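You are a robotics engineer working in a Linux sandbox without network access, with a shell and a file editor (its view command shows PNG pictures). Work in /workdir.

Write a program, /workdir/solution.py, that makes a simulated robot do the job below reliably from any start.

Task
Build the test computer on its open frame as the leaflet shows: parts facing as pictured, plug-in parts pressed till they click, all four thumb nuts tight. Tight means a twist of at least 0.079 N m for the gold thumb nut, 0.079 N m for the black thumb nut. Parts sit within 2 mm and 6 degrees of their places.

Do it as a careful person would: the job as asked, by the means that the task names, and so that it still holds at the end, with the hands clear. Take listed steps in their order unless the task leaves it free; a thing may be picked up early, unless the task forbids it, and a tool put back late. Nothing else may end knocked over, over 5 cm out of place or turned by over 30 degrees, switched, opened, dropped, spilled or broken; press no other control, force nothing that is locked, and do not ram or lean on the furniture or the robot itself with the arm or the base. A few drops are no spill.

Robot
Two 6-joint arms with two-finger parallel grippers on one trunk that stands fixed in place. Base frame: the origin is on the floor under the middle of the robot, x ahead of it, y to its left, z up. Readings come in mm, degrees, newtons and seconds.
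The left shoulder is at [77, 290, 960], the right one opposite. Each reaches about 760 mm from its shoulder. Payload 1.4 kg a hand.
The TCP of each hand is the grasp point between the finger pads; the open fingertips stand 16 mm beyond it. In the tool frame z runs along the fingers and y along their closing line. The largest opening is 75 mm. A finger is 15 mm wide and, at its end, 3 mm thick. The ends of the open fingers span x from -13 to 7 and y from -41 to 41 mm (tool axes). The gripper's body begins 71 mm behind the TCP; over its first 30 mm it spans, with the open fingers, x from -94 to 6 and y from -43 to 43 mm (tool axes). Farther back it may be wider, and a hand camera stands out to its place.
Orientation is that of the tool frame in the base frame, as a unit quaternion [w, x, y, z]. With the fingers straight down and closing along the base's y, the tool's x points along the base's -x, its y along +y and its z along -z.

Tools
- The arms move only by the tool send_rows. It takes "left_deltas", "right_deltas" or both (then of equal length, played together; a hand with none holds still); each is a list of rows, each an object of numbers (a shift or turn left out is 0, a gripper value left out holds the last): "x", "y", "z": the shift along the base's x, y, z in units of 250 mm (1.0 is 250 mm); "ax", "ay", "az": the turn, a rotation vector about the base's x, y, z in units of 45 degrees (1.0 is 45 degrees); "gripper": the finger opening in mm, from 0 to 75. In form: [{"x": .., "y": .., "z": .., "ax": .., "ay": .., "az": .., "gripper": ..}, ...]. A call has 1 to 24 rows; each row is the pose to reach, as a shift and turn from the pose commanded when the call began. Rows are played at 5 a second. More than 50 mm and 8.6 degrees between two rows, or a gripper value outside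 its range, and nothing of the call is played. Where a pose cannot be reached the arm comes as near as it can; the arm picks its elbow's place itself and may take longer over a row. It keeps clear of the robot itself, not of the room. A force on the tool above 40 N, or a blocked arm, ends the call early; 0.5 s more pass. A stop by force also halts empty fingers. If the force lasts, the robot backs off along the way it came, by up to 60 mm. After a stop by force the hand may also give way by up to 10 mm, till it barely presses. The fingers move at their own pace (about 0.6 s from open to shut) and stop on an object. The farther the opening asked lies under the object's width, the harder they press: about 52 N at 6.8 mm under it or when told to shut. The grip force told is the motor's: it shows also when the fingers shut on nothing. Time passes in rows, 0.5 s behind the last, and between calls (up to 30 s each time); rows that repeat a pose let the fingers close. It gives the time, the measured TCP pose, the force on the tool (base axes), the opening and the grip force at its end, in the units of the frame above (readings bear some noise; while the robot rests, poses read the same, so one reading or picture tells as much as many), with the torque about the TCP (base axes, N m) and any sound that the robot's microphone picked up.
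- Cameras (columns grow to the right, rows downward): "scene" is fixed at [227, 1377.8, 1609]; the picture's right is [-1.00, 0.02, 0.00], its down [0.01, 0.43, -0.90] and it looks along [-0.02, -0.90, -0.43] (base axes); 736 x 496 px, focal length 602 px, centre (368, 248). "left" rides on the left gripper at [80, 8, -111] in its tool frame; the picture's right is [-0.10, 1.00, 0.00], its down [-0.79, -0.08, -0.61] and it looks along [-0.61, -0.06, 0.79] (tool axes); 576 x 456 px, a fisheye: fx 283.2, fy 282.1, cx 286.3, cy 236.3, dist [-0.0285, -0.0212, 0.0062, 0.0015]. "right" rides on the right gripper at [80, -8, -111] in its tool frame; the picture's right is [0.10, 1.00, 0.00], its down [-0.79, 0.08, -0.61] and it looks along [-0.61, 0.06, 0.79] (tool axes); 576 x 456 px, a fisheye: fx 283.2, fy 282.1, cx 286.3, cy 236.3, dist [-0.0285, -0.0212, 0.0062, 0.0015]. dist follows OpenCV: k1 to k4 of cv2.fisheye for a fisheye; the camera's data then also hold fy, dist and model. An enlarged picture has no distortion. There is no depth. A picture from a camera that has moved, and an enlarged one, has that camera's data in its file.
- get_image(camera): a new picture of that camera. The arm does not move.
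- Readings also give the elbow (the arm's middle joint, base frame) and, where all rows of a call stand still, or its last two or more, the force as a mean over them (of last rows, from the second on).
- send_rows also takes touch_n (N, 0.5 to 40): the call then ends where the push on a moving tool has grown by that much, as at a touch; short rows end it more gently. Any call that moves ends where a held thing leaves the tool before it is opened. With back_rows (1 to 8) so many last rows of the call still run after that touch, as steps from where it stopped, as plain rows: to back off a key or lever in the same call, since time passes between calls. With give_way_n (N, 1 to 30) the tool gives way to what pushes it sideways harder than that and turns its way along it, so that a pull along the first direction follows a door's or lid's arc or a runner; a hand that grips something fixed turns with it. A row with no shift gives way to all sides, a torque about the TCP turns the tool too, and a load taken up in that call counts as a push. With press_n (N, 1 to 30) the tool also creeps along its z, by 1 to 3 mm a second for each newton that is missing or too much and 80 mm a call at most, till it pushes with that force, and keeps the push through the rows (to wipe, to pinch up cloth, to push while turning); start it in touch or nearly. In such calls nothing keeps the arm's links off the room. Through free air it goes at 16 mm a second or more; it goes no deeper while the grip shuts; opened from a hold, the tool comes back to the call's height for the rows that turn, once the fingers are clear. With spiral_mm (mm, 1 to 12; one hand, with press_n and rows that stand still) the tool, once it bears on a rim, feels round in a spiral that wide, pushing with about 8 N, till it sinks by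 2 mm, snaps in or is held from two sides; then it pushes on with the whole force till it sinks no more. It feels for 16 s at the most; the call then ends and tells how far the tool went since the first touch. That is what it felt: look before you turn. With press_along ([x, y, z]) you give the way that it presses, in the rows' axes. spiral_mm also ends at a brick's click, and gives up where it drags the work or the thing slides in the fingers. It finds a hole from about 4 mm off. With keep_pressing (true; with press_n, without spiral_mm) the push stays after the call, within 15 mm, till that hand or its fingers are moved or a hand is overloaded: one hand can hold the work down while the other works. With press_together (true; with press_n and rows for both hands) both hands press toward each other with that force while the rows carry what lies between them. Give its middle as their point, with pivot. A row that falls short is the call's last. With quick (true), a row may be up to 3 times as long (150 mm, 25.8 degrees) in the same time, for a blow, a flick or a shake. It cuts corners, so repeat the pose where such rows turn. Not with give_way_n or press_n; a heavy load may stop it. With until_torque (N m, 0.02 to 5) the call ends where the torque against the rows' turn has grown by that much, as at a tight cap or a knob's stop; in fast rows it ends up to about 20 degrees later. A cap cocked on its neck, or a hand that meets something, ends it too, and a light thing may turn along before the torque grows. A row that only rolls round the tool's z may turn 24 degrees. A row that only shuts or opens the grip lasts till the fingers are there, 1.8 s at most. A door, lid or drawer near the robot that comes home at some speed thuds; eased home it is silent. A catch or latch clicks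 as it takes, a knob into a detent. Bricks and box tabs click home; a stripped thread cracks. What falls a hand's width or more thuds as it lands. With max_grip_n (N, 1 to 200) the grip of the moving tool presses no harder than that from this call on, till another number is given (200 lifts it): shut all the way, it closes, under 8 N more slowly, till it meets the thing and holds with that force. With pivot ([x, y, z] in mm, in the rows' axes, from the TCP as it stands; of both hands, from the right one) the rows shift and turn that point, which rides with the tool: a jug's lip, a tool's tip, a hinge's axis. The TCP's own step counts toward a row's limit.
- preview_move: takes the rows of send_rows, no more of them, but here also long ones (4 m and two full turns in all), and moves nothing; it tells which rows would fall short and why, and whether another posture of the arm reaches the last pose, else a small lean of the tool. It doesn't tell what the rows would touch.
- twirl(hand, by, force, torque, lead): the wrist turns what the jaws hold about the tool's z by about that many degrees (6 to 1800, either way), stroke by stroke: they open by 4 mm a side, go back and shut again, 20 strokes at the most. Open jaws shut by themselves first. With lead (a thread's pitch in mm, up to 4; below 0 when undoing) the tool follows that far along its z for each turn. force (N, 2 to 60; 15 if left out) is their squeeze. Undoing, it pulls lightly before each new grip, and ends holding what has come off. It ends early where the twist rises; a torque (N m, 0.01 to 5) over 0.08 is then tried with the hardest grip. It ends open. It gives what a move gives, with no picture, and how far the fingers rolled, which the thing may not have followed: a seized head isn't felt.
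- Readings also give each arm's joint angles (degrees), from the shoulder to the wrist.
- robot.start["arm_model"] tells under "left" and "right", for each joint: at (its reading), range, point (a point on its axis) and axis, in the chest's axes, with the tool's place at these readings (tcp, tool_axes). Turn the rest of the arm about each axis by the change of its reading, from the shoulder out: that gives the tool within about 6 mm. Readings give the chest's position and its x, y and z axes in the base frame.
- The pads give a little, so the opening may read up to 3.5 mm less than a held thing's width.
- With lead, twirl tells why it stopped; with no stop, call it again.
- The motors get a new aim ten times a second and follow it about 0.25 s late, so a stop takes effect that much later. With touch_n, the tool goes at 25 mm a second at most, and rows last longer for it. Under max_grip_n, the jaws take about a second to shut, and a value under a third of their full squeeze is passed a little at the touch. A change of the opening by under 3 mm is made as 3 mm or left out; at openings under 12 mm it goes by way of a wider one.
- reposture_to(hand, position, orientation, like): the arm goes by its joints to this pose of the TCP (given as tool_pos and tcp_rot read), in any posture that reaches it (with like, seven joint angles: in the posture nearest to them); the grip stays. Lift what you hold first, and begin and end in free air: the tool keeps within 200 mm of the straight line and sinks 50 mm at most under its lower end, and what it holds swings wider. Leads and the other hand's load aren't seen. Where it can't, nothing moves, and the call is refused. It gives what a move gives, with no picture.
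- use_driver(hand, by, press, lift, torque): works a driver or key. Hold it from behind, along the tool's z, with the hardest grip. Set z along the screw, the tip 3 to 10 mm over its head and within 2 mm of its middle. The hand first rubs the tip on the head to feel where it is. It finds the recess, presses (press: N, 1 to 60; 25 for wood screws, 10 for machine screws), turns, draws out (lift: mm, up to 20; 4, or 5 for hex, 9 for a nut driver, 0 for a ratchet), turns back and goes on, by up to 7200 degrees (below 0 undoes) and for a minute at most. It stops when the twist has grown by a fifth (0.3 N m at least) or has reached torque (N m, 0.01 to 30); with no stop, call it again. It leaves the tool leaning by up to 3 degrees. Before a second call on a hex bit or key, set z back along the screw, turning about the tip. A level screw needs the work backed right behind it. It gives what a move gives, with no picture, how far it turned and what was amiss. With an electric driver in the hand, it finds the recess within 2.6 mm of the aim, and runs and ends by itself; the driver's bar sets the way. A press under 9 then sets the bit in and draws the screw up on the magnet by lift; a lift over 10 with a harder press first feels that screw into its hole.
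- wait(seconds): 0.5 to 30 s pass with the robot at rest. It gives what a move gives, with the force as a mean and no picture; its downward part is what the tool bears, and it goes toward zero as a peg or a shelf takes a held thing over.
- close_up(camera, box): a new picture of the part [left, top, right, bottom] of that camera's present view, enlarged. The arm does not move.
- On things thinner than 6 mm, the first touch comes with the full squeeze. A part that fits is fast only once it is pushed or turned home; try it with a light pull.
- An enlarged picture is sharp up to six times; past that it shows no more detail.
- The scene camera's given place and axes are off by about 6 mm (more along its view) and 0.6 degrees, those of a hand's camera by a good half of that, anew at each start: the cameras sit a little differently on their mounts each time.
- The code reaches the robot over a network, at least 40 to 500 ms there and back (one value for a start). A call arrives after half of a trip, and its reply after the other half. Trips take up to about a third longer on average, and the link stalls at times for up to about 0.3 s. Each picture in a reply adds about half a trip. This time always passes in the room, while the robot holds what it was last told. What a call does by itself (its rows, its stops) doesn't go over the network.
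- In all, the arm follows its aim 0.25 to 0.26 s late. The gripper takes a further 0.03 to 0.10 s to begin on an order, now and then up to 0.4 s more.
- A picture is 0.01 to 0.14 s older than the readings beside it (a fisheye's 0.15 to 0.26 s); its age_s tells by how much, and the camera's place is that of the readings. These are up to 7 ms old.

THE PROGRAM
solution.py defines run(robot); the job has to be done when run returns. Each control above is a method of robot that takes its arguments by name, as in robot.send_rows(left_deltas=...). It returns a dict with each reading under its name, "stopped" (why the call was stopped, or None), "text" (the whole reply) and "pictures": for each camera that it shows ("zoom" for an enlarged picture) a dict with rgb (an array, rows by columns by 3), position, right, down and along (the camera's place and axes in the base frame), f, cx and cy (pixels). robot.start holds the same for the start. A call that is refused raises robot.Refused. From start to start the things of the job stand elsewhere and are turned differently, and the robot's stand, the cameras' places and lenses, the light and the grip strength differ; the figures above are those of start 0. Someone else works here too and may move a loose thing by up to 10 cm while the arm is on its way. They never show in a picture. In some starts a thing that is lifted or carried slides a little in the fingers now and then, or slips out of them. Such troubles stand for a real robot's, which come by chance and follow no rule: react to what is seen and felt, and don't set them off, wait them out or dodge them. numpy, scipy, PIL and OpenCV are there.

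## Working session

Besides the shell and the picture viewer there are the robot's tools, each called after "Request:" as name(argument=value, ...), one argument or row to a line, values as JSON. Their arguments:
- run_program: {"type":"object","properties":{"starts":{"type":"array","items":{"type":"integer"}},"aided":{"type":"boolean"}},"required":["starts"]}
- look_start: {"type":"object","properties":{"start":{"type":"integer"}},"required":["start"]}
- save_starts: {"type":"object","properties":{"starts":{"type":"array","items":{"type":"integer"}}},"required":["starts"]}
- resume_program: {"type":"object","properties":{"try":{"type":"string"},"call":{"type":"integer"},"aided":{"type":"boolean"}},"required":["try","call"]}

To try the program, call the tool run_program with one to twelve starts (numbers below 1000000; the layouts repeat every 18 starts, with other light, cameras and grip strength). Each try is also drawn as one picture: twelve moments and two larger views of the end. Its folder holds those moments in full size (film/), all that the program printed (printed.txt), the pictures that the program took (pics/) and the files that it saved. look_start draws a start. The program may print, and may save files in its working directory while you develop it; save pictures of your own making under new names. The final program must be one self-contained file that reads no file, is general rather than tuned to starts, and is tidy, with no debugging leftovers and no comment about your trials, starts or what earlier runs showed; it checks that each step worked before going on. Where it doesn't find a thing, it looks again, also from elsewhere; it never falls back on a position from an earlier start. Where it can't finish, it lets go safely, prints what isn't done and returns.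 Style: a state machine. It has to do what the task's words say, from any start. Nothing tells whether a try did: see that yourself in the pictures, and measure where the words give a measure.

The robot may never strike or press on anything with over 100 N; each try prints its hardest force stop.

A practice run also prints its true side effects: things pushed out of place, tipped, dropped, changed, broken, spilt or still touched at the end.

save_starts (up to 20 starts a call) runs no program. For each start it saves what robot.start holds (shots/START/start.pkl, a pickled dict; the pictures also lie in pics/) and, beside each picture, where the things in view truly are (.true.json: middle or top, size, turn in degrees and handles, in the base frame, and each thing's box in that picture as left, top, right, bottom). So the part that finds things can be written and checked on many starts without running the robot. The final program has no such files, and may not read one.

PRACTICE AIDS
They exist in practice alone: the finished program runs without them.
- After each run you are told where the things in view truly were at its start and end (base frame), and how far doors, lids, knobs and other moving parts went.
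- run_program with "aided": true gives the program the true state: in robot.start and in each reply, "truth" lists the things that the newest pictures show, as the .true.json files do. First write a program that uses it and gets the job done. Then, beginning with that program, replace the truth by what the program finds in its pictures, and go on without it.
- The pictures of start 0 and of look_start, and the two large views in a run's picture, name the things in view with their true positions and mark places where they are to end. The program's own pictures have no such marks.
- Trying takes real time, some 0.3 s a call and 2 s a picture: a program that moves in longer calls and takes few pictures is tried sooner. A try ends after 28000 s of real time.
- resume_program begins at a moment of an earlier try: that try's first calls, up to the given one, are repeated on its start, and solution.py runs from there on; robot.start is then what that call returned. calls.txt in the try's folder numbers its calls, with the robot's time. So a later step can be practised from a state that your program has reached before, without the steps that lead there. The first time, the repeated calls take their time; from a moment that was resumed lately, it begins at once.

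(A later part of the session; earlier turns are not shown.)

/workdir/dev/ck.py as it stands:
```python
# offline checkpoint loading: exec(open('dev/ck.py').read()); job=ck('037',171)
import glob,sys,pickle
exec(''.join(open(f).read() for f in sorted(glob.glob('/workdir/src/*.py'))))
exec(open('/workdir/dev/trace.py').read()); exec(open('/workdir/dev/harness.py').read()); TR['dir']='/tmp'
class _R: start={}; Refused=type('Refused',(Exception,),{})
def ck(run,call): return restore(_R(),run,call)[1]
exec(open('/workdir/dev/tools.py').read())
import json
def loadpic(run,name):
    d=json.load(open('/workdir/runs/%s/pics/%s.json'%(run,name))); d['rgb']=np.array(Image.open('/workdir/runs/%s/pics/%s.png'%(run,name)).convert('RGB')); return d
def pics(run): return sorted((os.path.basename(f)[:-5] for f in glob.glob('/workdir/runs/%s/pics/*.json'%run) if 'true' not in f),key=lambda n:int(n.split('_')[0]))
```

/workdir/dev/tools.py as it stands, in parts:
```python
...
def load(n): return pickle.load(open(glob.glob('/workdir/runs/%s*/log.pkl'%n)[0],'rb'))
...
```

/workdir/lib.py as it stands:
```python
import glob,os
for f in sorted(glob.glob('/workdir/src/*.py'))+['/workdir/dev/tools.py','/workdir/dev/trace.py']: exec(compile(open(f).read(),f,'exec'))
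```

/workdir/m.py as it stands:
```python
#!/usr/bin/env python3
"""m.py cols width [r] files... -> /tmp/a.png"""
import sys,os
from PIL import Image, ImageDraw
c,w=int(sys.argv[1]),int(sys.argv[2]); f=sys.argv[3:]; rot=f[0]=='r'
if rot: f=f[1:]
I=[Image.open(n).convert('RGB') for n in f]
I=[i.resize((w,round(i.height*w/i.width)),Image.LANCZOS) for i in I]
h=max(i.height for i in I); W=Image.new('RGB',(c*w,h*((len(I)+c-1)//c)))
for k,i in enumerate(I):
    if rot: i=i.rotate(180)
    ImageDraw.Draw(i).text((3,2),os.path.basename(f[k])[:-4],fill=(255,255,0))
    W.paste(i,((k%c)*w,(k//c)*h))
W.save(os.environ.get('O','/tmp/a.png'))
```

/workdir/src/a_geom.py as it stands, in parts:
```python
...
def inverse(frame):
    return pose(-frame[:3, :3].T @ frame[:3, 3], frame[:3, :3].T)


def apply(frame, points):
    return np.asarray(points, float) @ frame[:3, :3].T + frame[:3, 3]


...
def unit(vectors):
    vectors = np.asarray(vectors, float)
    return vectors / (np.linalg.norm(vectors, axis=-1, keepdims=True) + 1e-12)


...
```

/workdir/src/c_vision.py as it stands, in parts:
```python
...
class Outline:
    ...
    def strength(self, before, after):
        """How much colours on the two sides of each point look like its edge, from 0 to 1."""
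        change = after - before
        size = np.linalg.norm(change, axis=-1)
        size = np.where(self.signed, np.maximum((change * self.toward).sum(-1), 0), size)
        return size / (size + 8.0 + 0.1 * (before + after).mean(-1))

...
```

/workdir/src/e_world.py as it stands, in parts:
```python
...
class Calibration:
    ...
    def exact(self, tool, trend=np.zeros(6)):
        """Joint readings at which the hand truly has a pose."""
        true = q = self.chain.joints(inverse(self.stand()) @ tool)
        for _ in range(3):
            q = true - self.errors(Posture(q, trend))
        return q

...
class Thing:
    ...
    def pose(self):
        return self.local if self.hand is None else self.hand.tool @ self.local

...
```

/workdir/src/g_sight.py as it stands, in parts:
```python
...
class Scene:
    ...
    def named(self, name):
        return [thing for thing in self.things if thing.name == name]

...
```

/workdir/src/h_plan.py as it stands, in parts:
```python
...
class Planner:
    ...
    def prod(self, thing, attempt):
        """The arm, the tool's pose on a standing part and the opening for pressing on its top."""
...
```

```bash
cd /workdir; ./m.py 3 480 runs/051_start27/m241.jpg runs/051_start27/m242.jpg runs/051_start27/m254.jpg runs/051_start27/m287.jpg runs/051_start27/m294.jpg runs/051_start27/m035.jpg
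```

```text
(no output)
```

View /tmp/a.png

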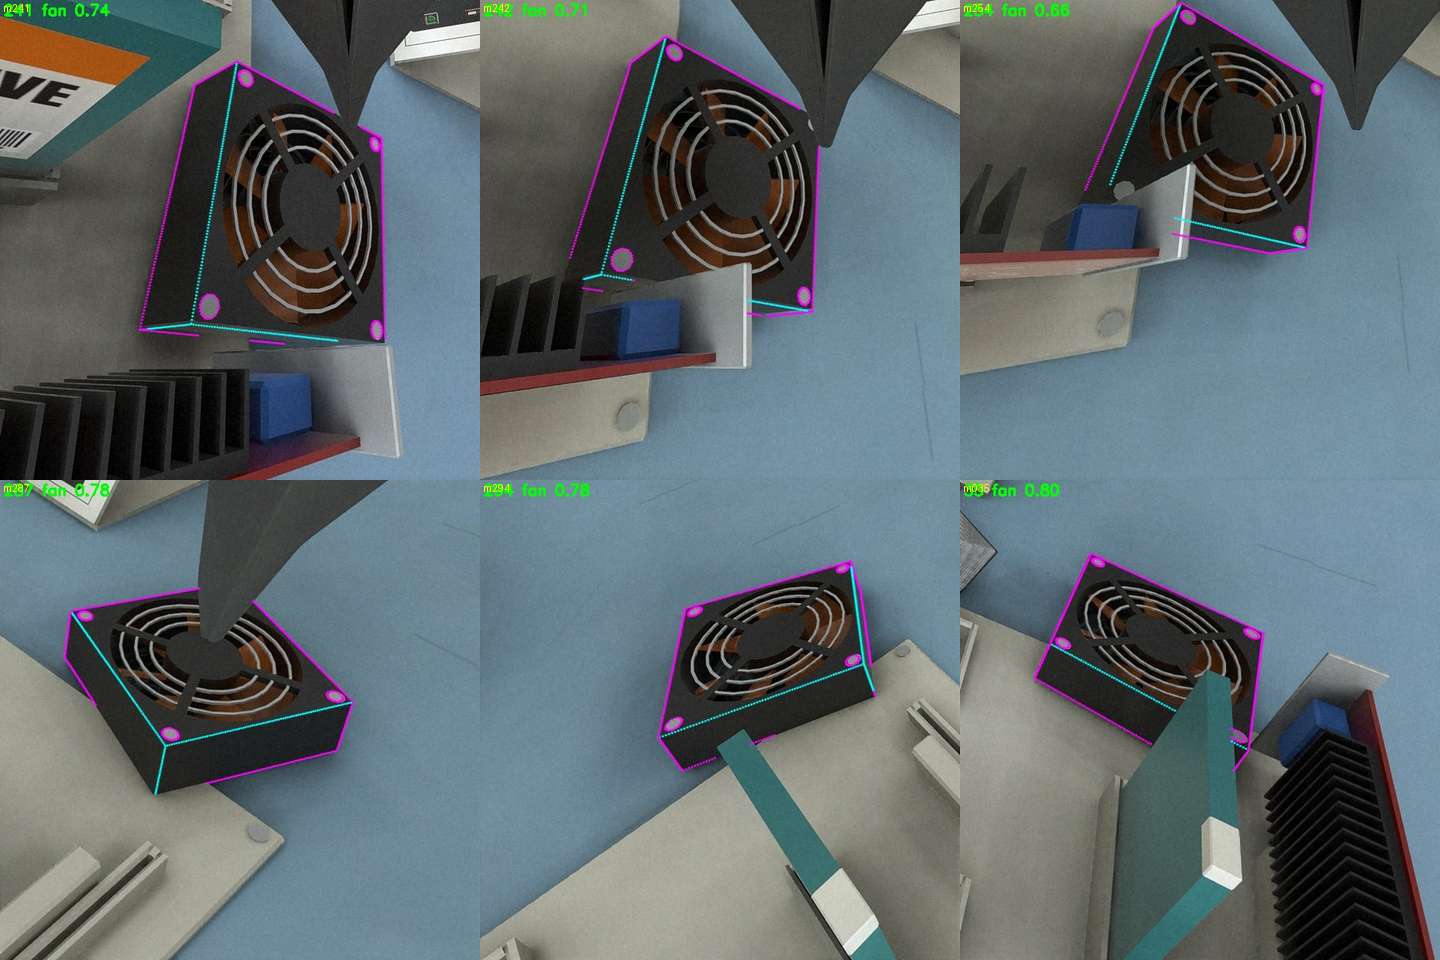

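```bash
cd /workdir; cat dev/sim.py; cat sims.sh; for n in $(seq 0 17); do echo "L$n: $(grep -E '^coax' /tmp/sim$n.txt | cut -c6-110 | tr '\n' '|' | sed 's/  */ /g' | cut -c1-900)"; done
```

```text
"""ideal execution of the whole plan in a true layout: sim.py N.. """
exec(open('/workdir/lib.py').read())
import json,sys
TR['quiet']=True
NAMES={'bare mainboard':'mainboard','black thumb nut':'black nut','gold thumb nut':'gold nut','chipset heat sink':'heat sink','contact frame':'contact frame','cooler fan':'fan','open test frame':'frame','start button module':'button','tower cooler':'cooler'}
MORE={4:[('gold nut',621,83)],6:[('gold nut',627,28),('gold nut',635,197)],8:[('gold nut',748,117),('black nut',735,46)]}
def truth(s):
    seen={}
    for c in ('scene','left','right'):
        for t in json.load(open(f'/workdir/shots/{s}/pics/000_{c}.true.json'))['things']: seen[(t['name'],tuple(t['centre']))]=t
    return list(seen.values())
class R0:
    Refused=type('Refused',(Exception,),{})
def world(s):
    R=R0(); R.start=pickle.load(open(f'/workdir/shots/{s}/start.pkl','rb')); job=Job(R); S=job.scene; T=truth(s)
    B=[t for t in T if 'mainboard' in t['name']][0]['centre']; Z=np.zeros((6,6))
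    S.bench.put(pose((B[0],B[1],740)),Z)
    for th,(n,st,_) in zip(S.things,STORED): th.put(S.bench.pose@st,Z)
    for t in T:
        n=NAMES.get(t['name'])
        if n in(None,'mainboard'): continue
        th=[x for x in S.named(n) if x.local is None or 'nut' not in n]
        if not th: continue
        th=th[0]; A=rz(t['yaw']+90)@ry(-t['tilt']); mid=(-16,0,53) if n=='cooler' else th.shape.middle
        P=pose(np.array(t['centre'])-A@mid,A)
        if n=='frame' or 'nut' in n or n=='heat sink': P[2,3]=740 if t['centre'][2]-t['size'][2]/2<742 else 744
        th.put(P,Z)
    for n,x,y in MORE.get(s,()):
        th=[x for x in S.named(n) if x.local is None]
        if th: th[0].put(pose((x,y,740)),Z)
    k=0
    for th in S.things:
        if th.local is None: print('  (missing',th.name,')'); th.put(pose((B[0]-150+40*k,B[1]+135,740))@th.kind.rests[0],Z); k+=1
    for a in S.arms: a.oriented=True; a.goal=a.resting.copy(); a.posture.q=a.resting.copy(); a.opening=75.
    job.state='choose'; job.lookouts=99
    return job
LAND=lambda th,F:F
def at(arm,tool): arm.goal=within_range(arm.calibration.exact(tool)); arm.posture.q=arm.goal.copy()
def desc(arm,tool):
    q=arm.calibration.exact(tool); return '%s%.0f/%.0f'%(arm.side[0],(180-lean(tool))*(-1 if tool[2,0]>0.02 else 1),q[2])
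def play(job,verbose=True,only=None):
    S=job.scene; K=job.skills; Z=np.zeros((6,6)); out=[]; n=0
    def goto(arm,tool,opening=None):
        o=S.arms[arm is S.arms[0]]
        if opening is not None: arm.opening=opening
        if o.load is None: o.goal=o.resting.copy(); o.posture.q=o.resting.copy()
        K.planner.way(arm,within_range(arm.calibration.exact(tool))); at(arm,tool)
    while job.steps and n<400:
        st,m,th=job.state,job.move,job.thing; n+=1
        try:
            if st in('choose','arrange','coax','make_room'):
                t=time.time(); job.state=getattr(job,st)(); t=time.time()-t
                if t>8: out.append('[%s %.0fs]'%(st,t))
                continue
            job.state='choose'
            if st=='pick':
                goto(m.arm,th.pose@m.grasp@backed(55),m.opening); out.append('\n  %s(%.0f): pick w%.0f %s'%(th.name,m.cost,m.width,desc(m.arm,th.pose@m.grasp)))
                at(m.arm,raised(th.pose@m.grasp,35)); th.put(inverse(m.grasp),Z,m.arm); th.width=m.arm.opening=m.width; m.arm.load=th
            elif st=='put_down' or st=='deliver' and isinstance(job.goal,Aside):
                goto(m.arm,raised(m.place,22)@m.grasp); out.append('down@%d,%d l%.0f %s'%(*m.place[:2,3],lean(m.place),desc(m.arm,m.place@m.grasp))); th.put(settled(th.kind,m.place,apply(m.place,th.shape.corners)[:,2].min()),Z); m.arm.load=None; at(m.arm,m.place@m.grasp@backed(55))
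            elif st=='hand_over':
                g=th.hand; goto(g,m.place@inverse(th.local)); out.append('over %s -> w%.0f %s'%(desc(g,m.place@inverse(th.local)),m.width,desc(m.arm,m.place@m.grasp)))
                goto(m.arm,m.place@m.grasp@pose((0,0,-55)),m.opening); at(m.arm,m.place@m.grasp); g.load=None; th.put(inverse(m.grasp),Z,m.arm); m.arm.load=th; th.width=m.arm.opening=m.width
                at(g,g.tool@pose((0,0,-55))); K.planner.way(g,g.resting); g.goal=g.resting.copy(); g.posture.q=g.resting.copy()
            elif st=='deliver':
                seat=job.goal; seat.local=inverse(S.computer.pose)@m.place; goto(m.arm,raised(m.place,seat.rim+16)@m.grasp); out.append('SEAT %s gap%.0f'%(desc(m.arm,m.place@m.grasp),(m.opening-m.width)/2))
                if seat.plugged: out.append('%.0fN'%m.arm.strength(m.arm.calibration.exact(m.place@m.grasp),inverse(m.grasp)[:3,3]))
                if False:
                    o=K.other(m.arm); p=K.planner.vantage(o,th)
                    if p is None: out.append('NOWIT')
                    else: E=o.chain.tool(p[-1])@o.calibration.mount; o.lens.eye=E; out.append('wit%.1f/%.1f'%(abs(E[:3,2]@m.arm.tool[:3,1]),S.exposure(o.lens,th)))
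                th.put(m.place,Z); m.arm.load=None; at(m.arm,raised(m.place@m.grasp,50))
                if seat.screwed: _,e,a=max((K.strokes(x,th,seat) for x in S.arms),key=lambda o:o[0]); out.append('stroke%d tilt%.0f'%(a,180-lean(e)))
                elif seat.plugged:
                    try: a,g,o=K.planner.prod(th,0); out.append('prod '+desc(a,th.pose@g)+'o%d=%.0fN'%(o,a.strength(a.calibration.exact(th.pose@g),(0,0,TIP))))
                    except Trouble: out.append('NOPROD')
                K.join(th,seat); job.steps.pop(0); job.coaxings=0
            elif st=='draw': S.computer.put(m.place,Z); out.append('draw%d'%norm(m.shift))
            elif st=='drag':
                goto(m.arm,raised(th.pose@m.grasp,30),m.opening); out.append('\n  drag %s %s o%d %s'%(th.name,m.shift[:2].round(),m.opening,desc(m.arm,th.pose@m.grasp))); th.put(LAND(th,m.place),Z); at(m.arm,raised(m.place@m.grasp,45))
            elif st=='shove':
                goto(m.arm,raised(th.pose@m.grasp,40),0.); out.append('\n  shove %s at %s by %s turn %.0f %s c%.0f'%(th.name,apply(m.grasp,(0,0,TIP)).round(),m.shift[:2].round(),turn_of(m.place@inverse(th.pose))[2],desc(m.arm,th.pose@m.grasp),m.cost)); at(m.arm,raised(shifted(th.pose@m.grasp,m.shift),60)); th.put(m.place,Z)
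            elif st=='tip_up':
                tools=m.place@tipping_path(m.grasp)[0]; out.append('tip@%d,%d h%d flip%d %s'%(*(m.place-S.bench.pose)[:2,3],heading(m.place),m.grasp,desc(m.arm,tools[0]))); goto(m.arm,raised(tools[0],40),m.opening)
                th.put(m.place@pose((8.5,0,40),rz(0 if th.pose[2,0]>0 else 180)),Z); at(m.arm,raised(tools[-1],45))
            else: raise Trouble('state '+st)
        except Trouble as e:
            out.append('\n  !!! %s %s: %s'%(st,job.thing and job.thing.name,e)); job.state='choose'; job.coaxings=0
            if job.pulls: job.pulls=0; continue
            seat=job.steps.pop(0)
            for a in S.arms:
                a.load=None; a.goal=a.resting.copy(); a.posture.q=a.resting.copy()
            if job.thing in S.things: K.join(job.thing,seat)
    return ' '.join(out)
if __name__=='__main__':
    for s in map(int,sys.argv[1:]):
        t=time.time(); job=world(s); txt=play(job); open('/tmp/sim%d.txt'%s,'w').write('L%d %.0fs frame@%s\n%s\n'%(s,time.time()-t,job.scene.computer.pose[:2,3].round(),txt))
#!/bin/bash
# shows only the unusual lines of the plan tests
for s in $@; do python3 - $s <<'PY'
import sys,re
L=open('/tmp/sim%s.txt'%sys.argv[1]).read().split('\n'); print(L[0])
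out=[]
for l in L[1:]:
    m=re.match(r'\s*([a-z ]+)\((\d+)\)',l)
    if l.strip() and (not m or int(m.group(2))>=8 or 'NOPROD' in l or m.group(1) in('cooler','fan')): out.append(l.strip())
print('   '+'\n   '.join(out).replace('\n   drag',' | drag'))
PY
done
L0: 
L1: 
L2: 
L3: 
L4: 
L5: 
L6: 
L7: 
L8: 
L9: 
L10: 
L11: 
L12: 
L13: 
L14: 
L15: 
L16: 
L17: 
```

```bash
cd /workdir; for n in $(seq 0 17); do echo "L$n: $(grep -E '^  (drag|shove)' /tmp/sim$n.txt | sed 's/  */ /g; s/SEAT.*//' | tr '\n' '|' | cut -c1-700)"; done; python3 - <<'EOF'
import json
for s in range(18):
    seen={}
    for c in ('scene','left','right'):
        for t in json.load(open(f'/workdir/shots/{s}/pics/000_{c}.true.json'))['things']: seen[t['name']]=t
    B=seen['bare mainboard']['centre']; f=seen.get('cooler fan')
    if f and f['tilt']>30: print(s,'fan',f['centre'],'rel rack',round(f['centre'][0]-B[0]+52),round(f['centre'][1]-B[1]+535),'yaw',f['yaw'],'tilt',f['tilt'])
EOF
```

```text
L0: 
L1:  shove cooler at [ 14. -53. 69.] by [ 59. -21.] turn -18 r30/74 c17 |
L2:  drag black nut [-50. 37.] o0 l55/43 |
L3:  drag fan [ 3. -117.] o54 r0/101 | drag fan [ 40. -15.] o54 r0/104 tip@-167,-654 h90 flip-90 r20/80 | drag button [-43. -5.] o0 l45/51 |
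L4:  drag fan [12. 28.] o54 r0/116 tip@-167,-654 h90 flip-90 r20/97 | drag button [-38. -32.] o0 l30/53 |
L5:  shove cooler at [23. 2. 28.] by [-20. -35.] turn -2 r45/49 c31 | shove cooler at [ 13. -49. 85.] by [46. 17.] turn -25 r45/75 c26 |
L6:  drag fan [-79. 12.] o54 r0/59 tip@-59,-654 h90 flip-90 r20/59 |
L7:  drag fan [-29. 4.] o54 r0/73 tip@-119,-654 h90 flip-90 r20/64 |
L8:  drag gold nut [-73. 3.] o0 l55/44 | drag black nut [-60. 29.] o0 l55/44 |
L9:  drag fan [ 28. -17.] o0 r45/65 | drag fan [ 10. -40.] o0 r55/34 | drag fan [ -5. -40.] o0 r-55/51 | drag fan [-30. -30.] o0 r55/53 | drag fan [-45. -15.] o54 r55/58 | drag fan [-125. 0.] o54 r45/68 | drag fan [-90. 5.] o54 r15/64 tip@-159,-654 h90 flip-90 r20/59 [choose 8s] |
L10: 
L11: 
L12:  drag button [-55. -4.] o0 r15/48 |
L13:  drag fan [ 2. 21.] o54 r0/95 | drag fan [-2. 7.] o54 r0/95 tip@-111,-654 h90 flip-90 r20/71 |
L14: 
L15:  drag black nut [-120. 6.] o0 r30/73 | drag fan [-36. -70.] o0 r55/53 | drag fan [-30. -60.] o0 r45/51 | drag fan [-20. -70.] o0 r45/46 | drag fan [-30. -30.] o54 r55/53 | drag fan [-40. -10.] o54 r45/60 | drag fan [-125. 0.] o54 r30/53 | drag fan [-55. 5.] o54 r0/72 tip@-111,-654 h90 flip-90 r20/60 | drag button [-10. 38.] o0 r30/56 | drag button [-5. 40.] o0 r30/60 | drag button [-40. 10.] o0 r30/54 | drag button [-85. 0.] o0 r30/62 |
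L16: 
L17:  drag fan [14. 36.] o54 r0/94 | drag fan [ 5. 95.] o54 l0/89 | drag fan [22. 33.] o54 l0/103 tip@-167,-104 h90 flip0 l-20/73 draw35 draw65 draw50 | drag black nut [-48. 41.] o0 l55/54 |
0 fan [432.0, -299.0, 755.0] rel rack -81 -159 yaw -7.0 tilt 93
3 fan [397.0, -178.0, 754.0] rel rack -166 -38 yaw 84.0 tilt 85
4 fan [335.0, -436.0, 752.0] rel rack -128 -196 yaw 166.0 tilt 90
6 fan [534.0, -427.0, 752.0] rel rack 71 -187 yaw -5.0 tilt 90
7 fan [524.0, -262.0, 755.0] rel rack -39 -172 yaw -127.0 tilt 89
9 fan [712.0, -278.0, 756.0] rel rack 151 -36 yaw -9.0 tilt 89
13 fan [453.0, -386.0, 752.0] rel rack -60 -196 yaw -135.0 tilt 90
15 fan [791.0, -180.0, 752.0] rel rack 278 60 yaw -145.0 tilt 90
17 fan [356.0, -21.0, 752.0] rel rack -157 219 yaw 92.0 tilt 90
```

```bash
cd /workdir; for d in runs/049* runs/050* runs/051_start34; do grep -E -A1 "^coax|^dragged|^shoved|^tipped" $d/printed.txt | grep -vE "^--|checkpoint" | cut -c1-125 | sed "s|^|${d#runs/} |" ; done | head -64; sed -n 1,40p src/a_geom.py | head -5; grep -n "def hand_axes" -A6 src/*.py; grep -n "def lean" -A4 src/*.py
```

```text
049_start23 coax power module drag right -45.49 0.0 [ -6.65 -50.85   0.  ] [ 504.46 -318.17  748.42]
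049_start23 dragged [ -6.65 -50.85   0.  ] [ -8.23 -53.06  -0.35] [0.6 0.8 4.8]
049_start23 262 meas power module  BAD q0.18 s0.06 c0.54 n462 su2.5 tw[  6.7   1.4   0.1   0.1  -0.2 -23.4] @[ 504.4 -313.1  748.4]
049_start23 coax power module drag right -41.12 0.0 [-10.03 -27.08   0.  ] [ 486.51 -329.32  749.27]
049_start23 dragged [-10.03 -27.08   0.  ] [-13.01 -31.33  -1.66] [0.8 0.9 4.4]
049_start23 272 meas power module  ok  q0.66 s0.56 c0.78 n429 su2.9 tw[-1.3 -4.  -3.3  2.8 -0.9 -9.6] @[ 484.7 -330.2  745.5]
049_start23 coax cooler shove right 28.46 0.0 [ 70.88 -25.8    0.  ] [ 718.27 -250.01  808.19]
049_start23 shoved [ 70.88 -25.8    0.  ] [ 72.06 -24.19   3.54] [-3.1 -0.4  0.1]
049_start23 350 meas cooler        ok  q0.66 s0.59 c0.74 n416 su2.3 tw[ 8.   5.9 -3.9 -2.2 -2.2 -6.1] @[ 721.9 -239.5  804.2]
049_start24 coax fan drag right -47.06 54.0 [-42.4   10.04   0.  ] [ 480.   -420.    753.59]
049_start24 dragged [-42.4   10.04   0.  ] [-51.81  11.09  -0.59] [ 2.3 -0.5  6.2]
049_start24 218 meas fan           ok  q0.71 s0.69 c0.73 n501 su1.3 tw[-5.  -1.2 -1.1  1.1 -0.8 -1.5] @[ 475.  -421.2  752.5]
049_start24 coax fan drag right -46.19 54.0 [-40.31   6.43   0.  ] [ 435.   -415.    753.16]
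049_start24 dragged [-40.31   6.43   0.  ] [-44.59   7.7   -0.34] [1.9 0.2 6.6]
049_start24 220 meas fan           ok  q0.71 s0.68 c0.74 n565 su0.8 tw[ 1.9 -0.5 -0.6 -0.7  0.8 -0. ] @[ 436.9 -415.5  752.6]
049_start24 coax fan tip_up right 8.48 0.0 None [ 436.06 -361.28  744.  ]
049_start24 tipped [-1.74 -9.81 -1.26] [ 0.6 -1.   6.7]
049_start24 222 meas fan           ok  q0.79 s0.86 c0.73 n344 su0.9 tw[ 1.5 -2.7  0.2  0.2 -0.  -1.2] @[ 437.6 -355.5  784.2]
050_start25 coax power module drag right -35.79 0.0 [-18.3   10.45   0.  ] [533.37 -32.8  805.42]
050_start25 dragged [-18.3   10.45   0.  ] [-35.03   9.57 -12.67] [1.7 0.  4.1]
050_start25 195 meas power module  BAD q0.36 s0.25 c0.51 n551 su1.6 tw[-12.3  -0.6  -0.1  -0.2  -0.2  -3.9] @[519.9 -32.9 805.4]
050_start28 coax drive drag right -36.36 0.0 [ 0.37 20.34  0.  ] [ 577.56 -179.52  744.79]
050_start28 dragged [ 0.37 20.34  0.  ] [ 3.31 16.56 -0.11] [-1.3 -2.7  6.4]
050_start28 264 meas drive         ok  q0.54 s0.44 c0.67 n416 su1.4 tw[ 0.7  2.4  1.9 -0.8  0.9 -0.4] @[ 577.9 -177.   747.6]
import contextlib
import copy
import functools
import itertools
import math
src/a_geom.py:143:def hand_axes(yaw=0.0, pitch=0.0, roll=0.0):
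src/a_geom.py-144-    """Tool axes: fingers down, rolled sideways, pitched forward, then turned about the vertical."""
src/a_geom.py-145-    return rz(yaw) @ ry(-pitch) @ rx(roll) @ np.diag([-1.0, 1.0, -1.0])
src/a_geom.py-146-
src/a_geom.py:125:def lean(frame):
src/a_geom.py-126-    """Angle between a pose's z axis and the vertical."""
src/a_geom.py-127-    return math.degrees(math.acos(np.clip(frame[2, 2], -1, 1)))
src/a_geom.py-128-
src/a_geom.py-129-
--
src/f_arm.py:175:    def lean_on(self, way, point):
src/f_arm.py-176-        """Carries a push on to the hardest that the robot's own pressing gives, and lets it off."""
src/f_arm.py-177-        q = self.posture.q
src/f_arm.py-178-        creep = apply(self.chain.tool(q + self.yielding(q, way, point)) - self.chain.tool(q), point)
src/f_arm.py-179-        self.play([self.aim] * 10, press_n=min(34.0 * unit(creep) @ way, 30.0), press_along=unit(creep).tolist())
```

```bash
cd /workdir; cat > /tmp/w3.py <<'EOF'
exec(open('/workdir/dev/ck.py').read())
for run in ['043_start11','043_start4','045_start33','047_start24','049_start23','050_start28','051_start27']:
    L=open('/workdir/runs/%s/printed.txt'%run).read().splitlines()
    for i,l in enumerate(L):
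        if l.startswith('== checkpoint') and l.split()[3]=='drag':
            n=int(l.split()[2])
            try: job=ck(run,n)
            except Exception as e: print(run,n,'x',e); continue
            mv=job.move; th=job.thing
            if th.name=='cooler': continue
            T=th.pose@mv.grasp
            nxt=None
            for k in range(i+1,len(L)):
                if L[k].startswith('== checkpoint') and L[k].split()[3] in('coax','pick','tip_up','make_room'):
                    j2=ck(run,int(L[k].split()[2])); t2=[t for t in j2.scene.named(th.name) if t.local is not None]
                    if t2: nxt=min(((t.middle-th.middle) for t in t2),key=norm)
                    break
            print(run,n,th.name,'o%d'%mv.opening,'down(tool)',(-T[2,:3]).round(2),'shift',mv.shift[:2].round(),'got',None if nxt is None else nxt[:2].round(),'shift(tool)',(unit(mv.shift)@T[:3,:3]).round(1))
EOF
export OMP_NUM_THREADS=1; python3 /tmp/w3.py 2>&1 | cut -c1-200
```

```text
043_start11 292 gold nut o0 down(tool) [-0. -0.  1.] shift [ -3. -38.] got [ -2. -38.] shift(tool) [0.9 0.3 0. ]
043_start11 314 gold nut o0 down(tool) [ 0.5  -0.    0.87] shift [-28.   1.] got [-25.   1.] shift(tool) [ 0. -1. -0.]
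043_start4 1394 button o0 down(tool) [-0.21 -0.45  0.87] shift [-15.  26.] got [-10.  28.] shift(tool) [ 1.  -0.2  0.1]
043_start4 1408 button o0 down(tool) [0.25 0.43 0.87] shift [-21.  15.] got [-25.  12.] shift(tool) [-0.2  0.9 -0.4]
045_start33 673 memory o0 down(tool) [0. 0. 1.] shift [-38.  -0.] got [-1. -0.] shift(tool) [-0.7 -0.8 -0. ]
045_start33 743 memory o0 down(tool) [-0. -0.  1.] shift [ 59. -38.] got [35.  7.] shift(tool) [ 1.  -0.2 -0. ]
045_start33 756 memory o0 down(tool) [ 0.13 -0.22  0.97] shift [  8. 108.] got [-11.  13.] shift(tool) [ 1.   0.1 -0.1]
047_start24 524 fan o54 down(tool) [-0. -0.  1.] shift [-38.   9.] got [-39.   7.] shift(tool) [-0.2  1.  -0. ]
047_start24 535 fan o54 down(tool) [-0. -0.  1.] shift [-49.   7.] got [-52.   8.] shift(tool) [ 0.1  1.  -0. ]
049_start23 824 power module o0 down(tool) [-0.11 -0.23  0.97] shift [ -7. -51.] got [ -2. -49.] shift(tool) [-1.   0.1 -0.1]
049_start23 850 power module o0 down(tool) [ 0.   -0.26  0.97] shift [-10. -27.] got [-11. -31.] shift(tool) [-0.8 -0.6 -0.1]
050_start28 1319 drive o0 down(tool) [-0.11  0.23  0.97] shift [ 0. 20.] got [ 1. 23.] shift(tool) [-0.9 -0.4  0. ]
051_start27 715 memory o0 down(tool) [ 0.   -0.26  0.97] shift [-19.  32.] got [-8.  3.] shift(tool) [ 0.7 -0.7 -0.2]
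051_start27 850 fan o0 down(tool) [0.   0.71 0.71] shift [ 30. -15.] got [ 8. -8.] shift(tool) [ 0.2 -0.7  0.7]
051_start27 861 fan o0 down(tool) [0.   0.71 0.71] shift [ 21. -12.] got [ 2. -1.] shift(tool) [ 0.2 -0.7  0.7]
051_start27 872 fan o0 down(tool) [0.   0.71 0.71] shift [ 19. -11.] got [ 2. -2.] shift(tool) [ 0.3 -0.7  0.7]
051_start27 882 fan o0 down(tool) [0.   0.71 0.71] shift [22. -9.] got [ 3. -0.] shift(tool) [ 0.1 -0.7  0.7]
051_start27 892 fan o0 down(tool) [0.   0.71 0.71] shift [19. -9.] got [ 1. -0.] shift(tool) [ 0.2 -0.7  0.7]
051_start27 902 fan o0 down(tool) [0.   0.71 0.71] shift [18. -9.] got [1. 0.] shift(tool) [ 0.2 -0.7  0.7]
051_start27 912 fan o0 down(tool) [0.   0.71 0.71] shift [ 22. -24.] got [ 2. -1.] shift(tool) [ 0.5 -0.6  0.6]
051_start27 922 fan o0 down(tool) [0.   0.71 0.71] shift [ 20. -23.] got [-1. -0.] shift(tool) [ 0.7 -0.5  0.5]
051_start27 932 fan o0 down(tool) [0.   0.71 0.71] shift [ 21. -27.] got [-1. -0.] shift(tool) [ 0.8 -0.4  0.4]
051_start27 942 fan o0 down(tool) [0.   0.71 0.71] shift [ 23. -22.] got [ 3. -1.] shift(tool) [ 0.5 -0.6  0.6]
051_start27 952 fan o0 down(tool) [0.   0.71 0.71] shift [ 19. -26.] got [-0. -2.] shift(tool) [ 0.8 -0.4  0.4]
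051_start27 962 fan o0 down(tool) [0.   0.71 0.71] shift [ 20. -24.] got [-1.  0.] shift(tool) [ 0.8 -0.4  0.4]
051_start27 973 fan o0 down(tool) [0.   0.71 0.71] shift [ 21. -24.] got [-0. -2.] shift(tool) [ 0.8 -0.5  0.5]
051_start27 983 fan o0 down(tool) [0.   0.71 0.71] shift [ 21. -23.] got [ 4. -2.] shift(tool) [ 0.7 -0.5  0.5]
051_start27 993 fan o0 down(tool) [0.   0.71 0.71] shift [ 17. -21.] got [ 1. -2.] shift(tool) [ 0.8 -0.4  0.4]
051_start27 1003 fan o0 down(tool) [0.   0.71 0.71] shift [ 16. -19.] got [ 1. -0.] shift(tool) [ 0.8 -0.5  0.5]
051_start27 1014 fan o0 down(tool) [0.   0.71 0.71] shift [ 16. -19.] got [ 1. -0.] shift(tool) [ 0.8 -0.4  0.4]
051_start27 1025 fan o0 down(tool) [0.   0.71 0.71] shift [ 15. -19.] got [ 1. -2.] shift(tool) [ 0.8 -0.4  0.4]
051_start27 1035 fan o0 down(tool) [0.   0.71 0.71] shift [  8. -22.] got [ 2. -2.] shift(tool) [ 0.9 -0.2  0.2]
051_start27 1078 fan o0 down(tool) [ 0.82 -0.    0.57] shift [  2. -80.] got [-2.  4.] shift(tool) [ 0.1 -1.  -0.2]
051_start27 1095 fan o0 down(tool) [ 0.   -0.71  0.71] shift [  9. -29.] got [ 1. -7.] shift(tool) [-0.8  0.4  0.4]
051_start27 1106 fan o0 down(tool) [ 0.   -0.71  0.71] shift [  8. -32.] got [ 1. -9.] shift(tool) [-0.9  0.3  0.3]
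051_start27 1118 fan o54 down(tool) [0.82 0.   0.57] shift [  2. -68.] got [-1.  5.] shift(tool) [-0. -1.  0.]
051_start27 1406 card o0 down(tool) [0.35 0.61 0.71] shift [ 71. -41.] got [ 1. -0.] shift(tool) [-0.1 -0.7  0.7]
051_start27 1421 card o0 down(tool) [0.35 0.61 0.71] shift [ 65. -35.] got [ 1. -1.] shift(tool) [-0.1 -0.7  0.7]
051_start27 1436 card o0 down(tool) [ 0.25 -0.43  0.87] shift [24. -9.] got [-2. -1.] shift(tool) [-0.   0.9  0.5]
051_start27 1448 card o0 down(tool) [0.35 0.61 0.71] shift [ 71. -39.] got [ 5. -4.] shift(tool) [-0.1 -0.7  0.7]
051_start27 1471 card o0 down(tool) [ 0.82 -0.    0.57] shift [ 25. -20.] got [0. 2.] shift(tool) [ 0.1 -1.  -0.1]
051_start27 1483 card o0 down(tool) [0.35 0.61 0.71] shift [ 25. -22.] got [-2. -1.] shift(tool) [ 0.9 -0.4 -0.1]
051_start27 1495 card o0 down(tool) [0.25 0.43 0.87] shift [ 23. -12.] got [-1.  6.] shift(tool) [-0.2 -0.8  0.5]
051_start27 1511 card o0 down(tool) [0.25 0.43 0.87] shift [ 24. -12.] got [-1. -2.] shift(tool) [ 0.  -0.9  0.4]
051_start27 1522 card o0 down(tool) [0.35 0.61 0.71] shift [ 65. -35.] got None shift(tool) [-0.1 -0.7  0.7]
```

```bash
cd /workdir; n=$(grep -n "deliver card" runs/051_start27/printed.txt | tail -1 | cut -d: -f1); tail -n +$n runs/051_start27/printed.txt | grep -v " meas " | cut -c1-200 | head -40; cat > /tmp/w4.py <<'EOF'
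exec(open('/workdir/dev/ck.py').read())
for run,n in [('051_start34',1360),('051_start34',1378),('050_start25',1185),('047_start24',634)]+[('051_start27',int(l.split()[2])) for l in open('/workdir/runs/051_start27/printed.txt') if 'press card' in l][:2]:
    job=ck(run,n); th=job.thing
    a,g,o=job.planner.prod(th,job.goal.presses)
    print(run,n,a.side,'tool z in card',g[:3,2].round(2),'closing',g[:3,1].round(2),'o',o,'strength %.0f'%a.strength(a.calibration.exact(th.pose@g),apply(inverse(g),th.kind.crown)),'at',th.pose[:3,3].round(),a.calibration.exact(th.pose@g).round())
EOF
export OMP_NUM_THREADS=1; python3 /tmp/w4.py; grep -o "card(.*" /tmp/sim*.txt | sed 's/.*sim//; s/card.*SEAT/ /'
```

```text
== checkpoint 1346 deliver card t=3287 real=4637
witness [33.65 31.4  88.37 33.45 91.03  2.8 ]
hover [-0.06 -0.22] 7.8 7.84 [-0.1  -0.23 -0.64  0.77 -0.01 -0.26]
lower [-0.27  0.06] [5.42 5.43] [ 0.6  1.4 -1.3] 
lower [ 0.13 -0.27] [1.44 2.09] [-1.6 -0.1 -1. ] 
bear 6.0 [-0.48 -0.26] [-0.71 -0.44] [0.9 0.4 4.1] 
bear 12.0 [-2.15 -1.48] [-3.23 -2.99] [-0.8  0.1  9. ] 
bear 14.34 [-2.55 -1.76] [-4.75 -4.08] [-0.1  0.1 12.5] 
== checkpoint 1362 check card t=3329 real=4720
inspect [0.78 1.49] 0.08 4.16
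== checkpoint 1365 press card t=3330 real=4725
   #1374 send_rows [] stopped in row 6 (left hand): the arm was blocked (hand on something outside); the commanded pose is now the measured one []
== checkpoint 1377 check card t=3364 real=4762
inspect [ 1.06 -0.9 ] 1.8 4.34
== checkpoint 1379 press card t=3366 real=4767
   #1387 send_rows [] stopped in row 6 (left hand): the arm was blocked (hand on something outside); the commanded pose is now the measured one []
== checkpoint 1390 check card t=3393 real=4806
inspect [ 1.1  -0.83] 2.07 4.75
== checkpoint 1392 press card t=3394 real=4811
   #1400 send_rows [] stopped in row 6 (left hand): the arm was blocked (hand on something outside); the commanded pose is now the measured one []
== checkpoint 1403 check card t=3420 real=4849
inspect [ 1.04 -0.83] 1.46 5.04
Trouble in 'check': the card does not sit right
== checkpoint 1405 recover card t=3422 real=4852
choose card
== checkpoint 1406 coax card t=3426 real=4856
coax card drag left -44.28 0.0 [ 71.42 -40.83   0.  ] [663.21  17.75 766.32]
== checkpoint 1406 drag card t=3426 real=4856
dragged [ 71.42 -40.83   0.  ] [ 60.14 -24.37 -37.61] [-1.8  1.4  0.7]
== checkpoint 1417 search card t=3452 real=4908
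guess card 1.73 [600.23  67.87 812.03]
guess card 1.67 [601.01  58.91 810.84]
   cand [(0.49, 7), (0.4, 87), (0.28, 91), (0.32, 96), (0.42, 82), (0.36, 85), (0.29, 97), (0.23, 155), (0.2, 64), (0.1, 90)] 1.08 0.95 0.48
387 iden card          ok  q0.49 s0.66 c0.36 n458 su2.2 tw[ 3.2  1.9 -8.3  1.1  6.3  2.3] @[591.9  60.7 765. ]
choose card
== checkpoint 1421 coax card t=3458 real=4920
coax card drag left -43.11 0.0 [ 65.06 -35.49   0.  ] [657.79  24.8  766.05]
== checkpoint 1421 drag card t=3458 real=4920
dragged [ 65.06 -35.49   0.  ] [ 54.81 -18.47 -34.61] [-1.8  1.4  2.2]
== checkpoint 1432 search card t=3489 real=4970
051_start34 1360 right tool z in card [ 0.  0. -1.] closing [1. 0. 0.] o 50.11999999999999 strength 31 at [456.   4. 766.] [ 37.  57.  49.  69.  81. -47.]
051_start34 1378 right tool z in card [ 0.  0. -1.] closing [1. 0. 0.] o 50.11999999999999 strength 31 at [456.   1. 761.] [ 39.  61.  42.  74.  86. -45.]
050_start25 1185 left tool z in card [-0.17  0.   -0.98] closing [ 0.98  0.   -0.17] o 0.0 strength 39 at [487. 301. 766.] [  1.  47.  68.  73.  82. -92.]
047_start24 634 left tool z in card [-0.17  0.   -0.98] closing [ 0.98  0.   -0.17] o 0.0 strength 37 at [471. 146. 765.] [ 20.  51.  61.  72.  82. -71.]
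051_start27 1365 left tool z in card [ 0.    0.5  -0.87] closing [ 0.   -0.87 -0.5 ] o 0.0 strength 13 at [593.  59. 765.] [ 22.  57.  56.  43.  96. 111.]
051_start27 1379 left tool z in card [ 0.    0.5  -0.87] closing [ 0.   -0.87 -0.5 ] o 0.0 strength 13 at [592.  58. 766.] [ 22.  57.  54.  45.  97. 112.]
0.txt:  l-15/57 gap7 35N prod l0/93o50=40N
1.txt:  l-15/52 gap7 35N prod l0/92o50=38N
10.txt:  l-15/57 gap7 35N prod l0/93o50=39N
11.txt:  r30/56 gap7 16N prod l0/65o50=34N
12.txt:  r60/47 gap7 13N prod l0/84o50=37N
13.txt:  l-15/58 gap7 36N prod l0/91o50=41N
14.txt:  l-15/55 gap7 35N prod l0/93o50=39N
15.txt:  r45/59 gap7 14N prod l0/74o50=35N
16.txt:  l15/63 gap7 24N prod r10/47o0=25N
17.txt:  r30/47 gap7 15N prod l0/84o50=40N
2.txt:  r30/55 gap7 15N prod l0/49o50=31N
3.txt:  l0/61 gap7 37N prod l0/73o50=32N
4.txt:  r30/46 gap7 16N prod l0/81o50=39N
5.txt:  r60/37 gap7 12N prod l0/68o50=33N
6.txt:  r45/46 gap7 14N prod l0/74o50=35N
7.txt:  l0/62 gap7 38N prod l0/74o50=33N
8.txt:  r30/46 gap7 15N prod l0/48o50=31N
9.txt:  r60/34 gap7 13N prod l20/46o0=15N
```

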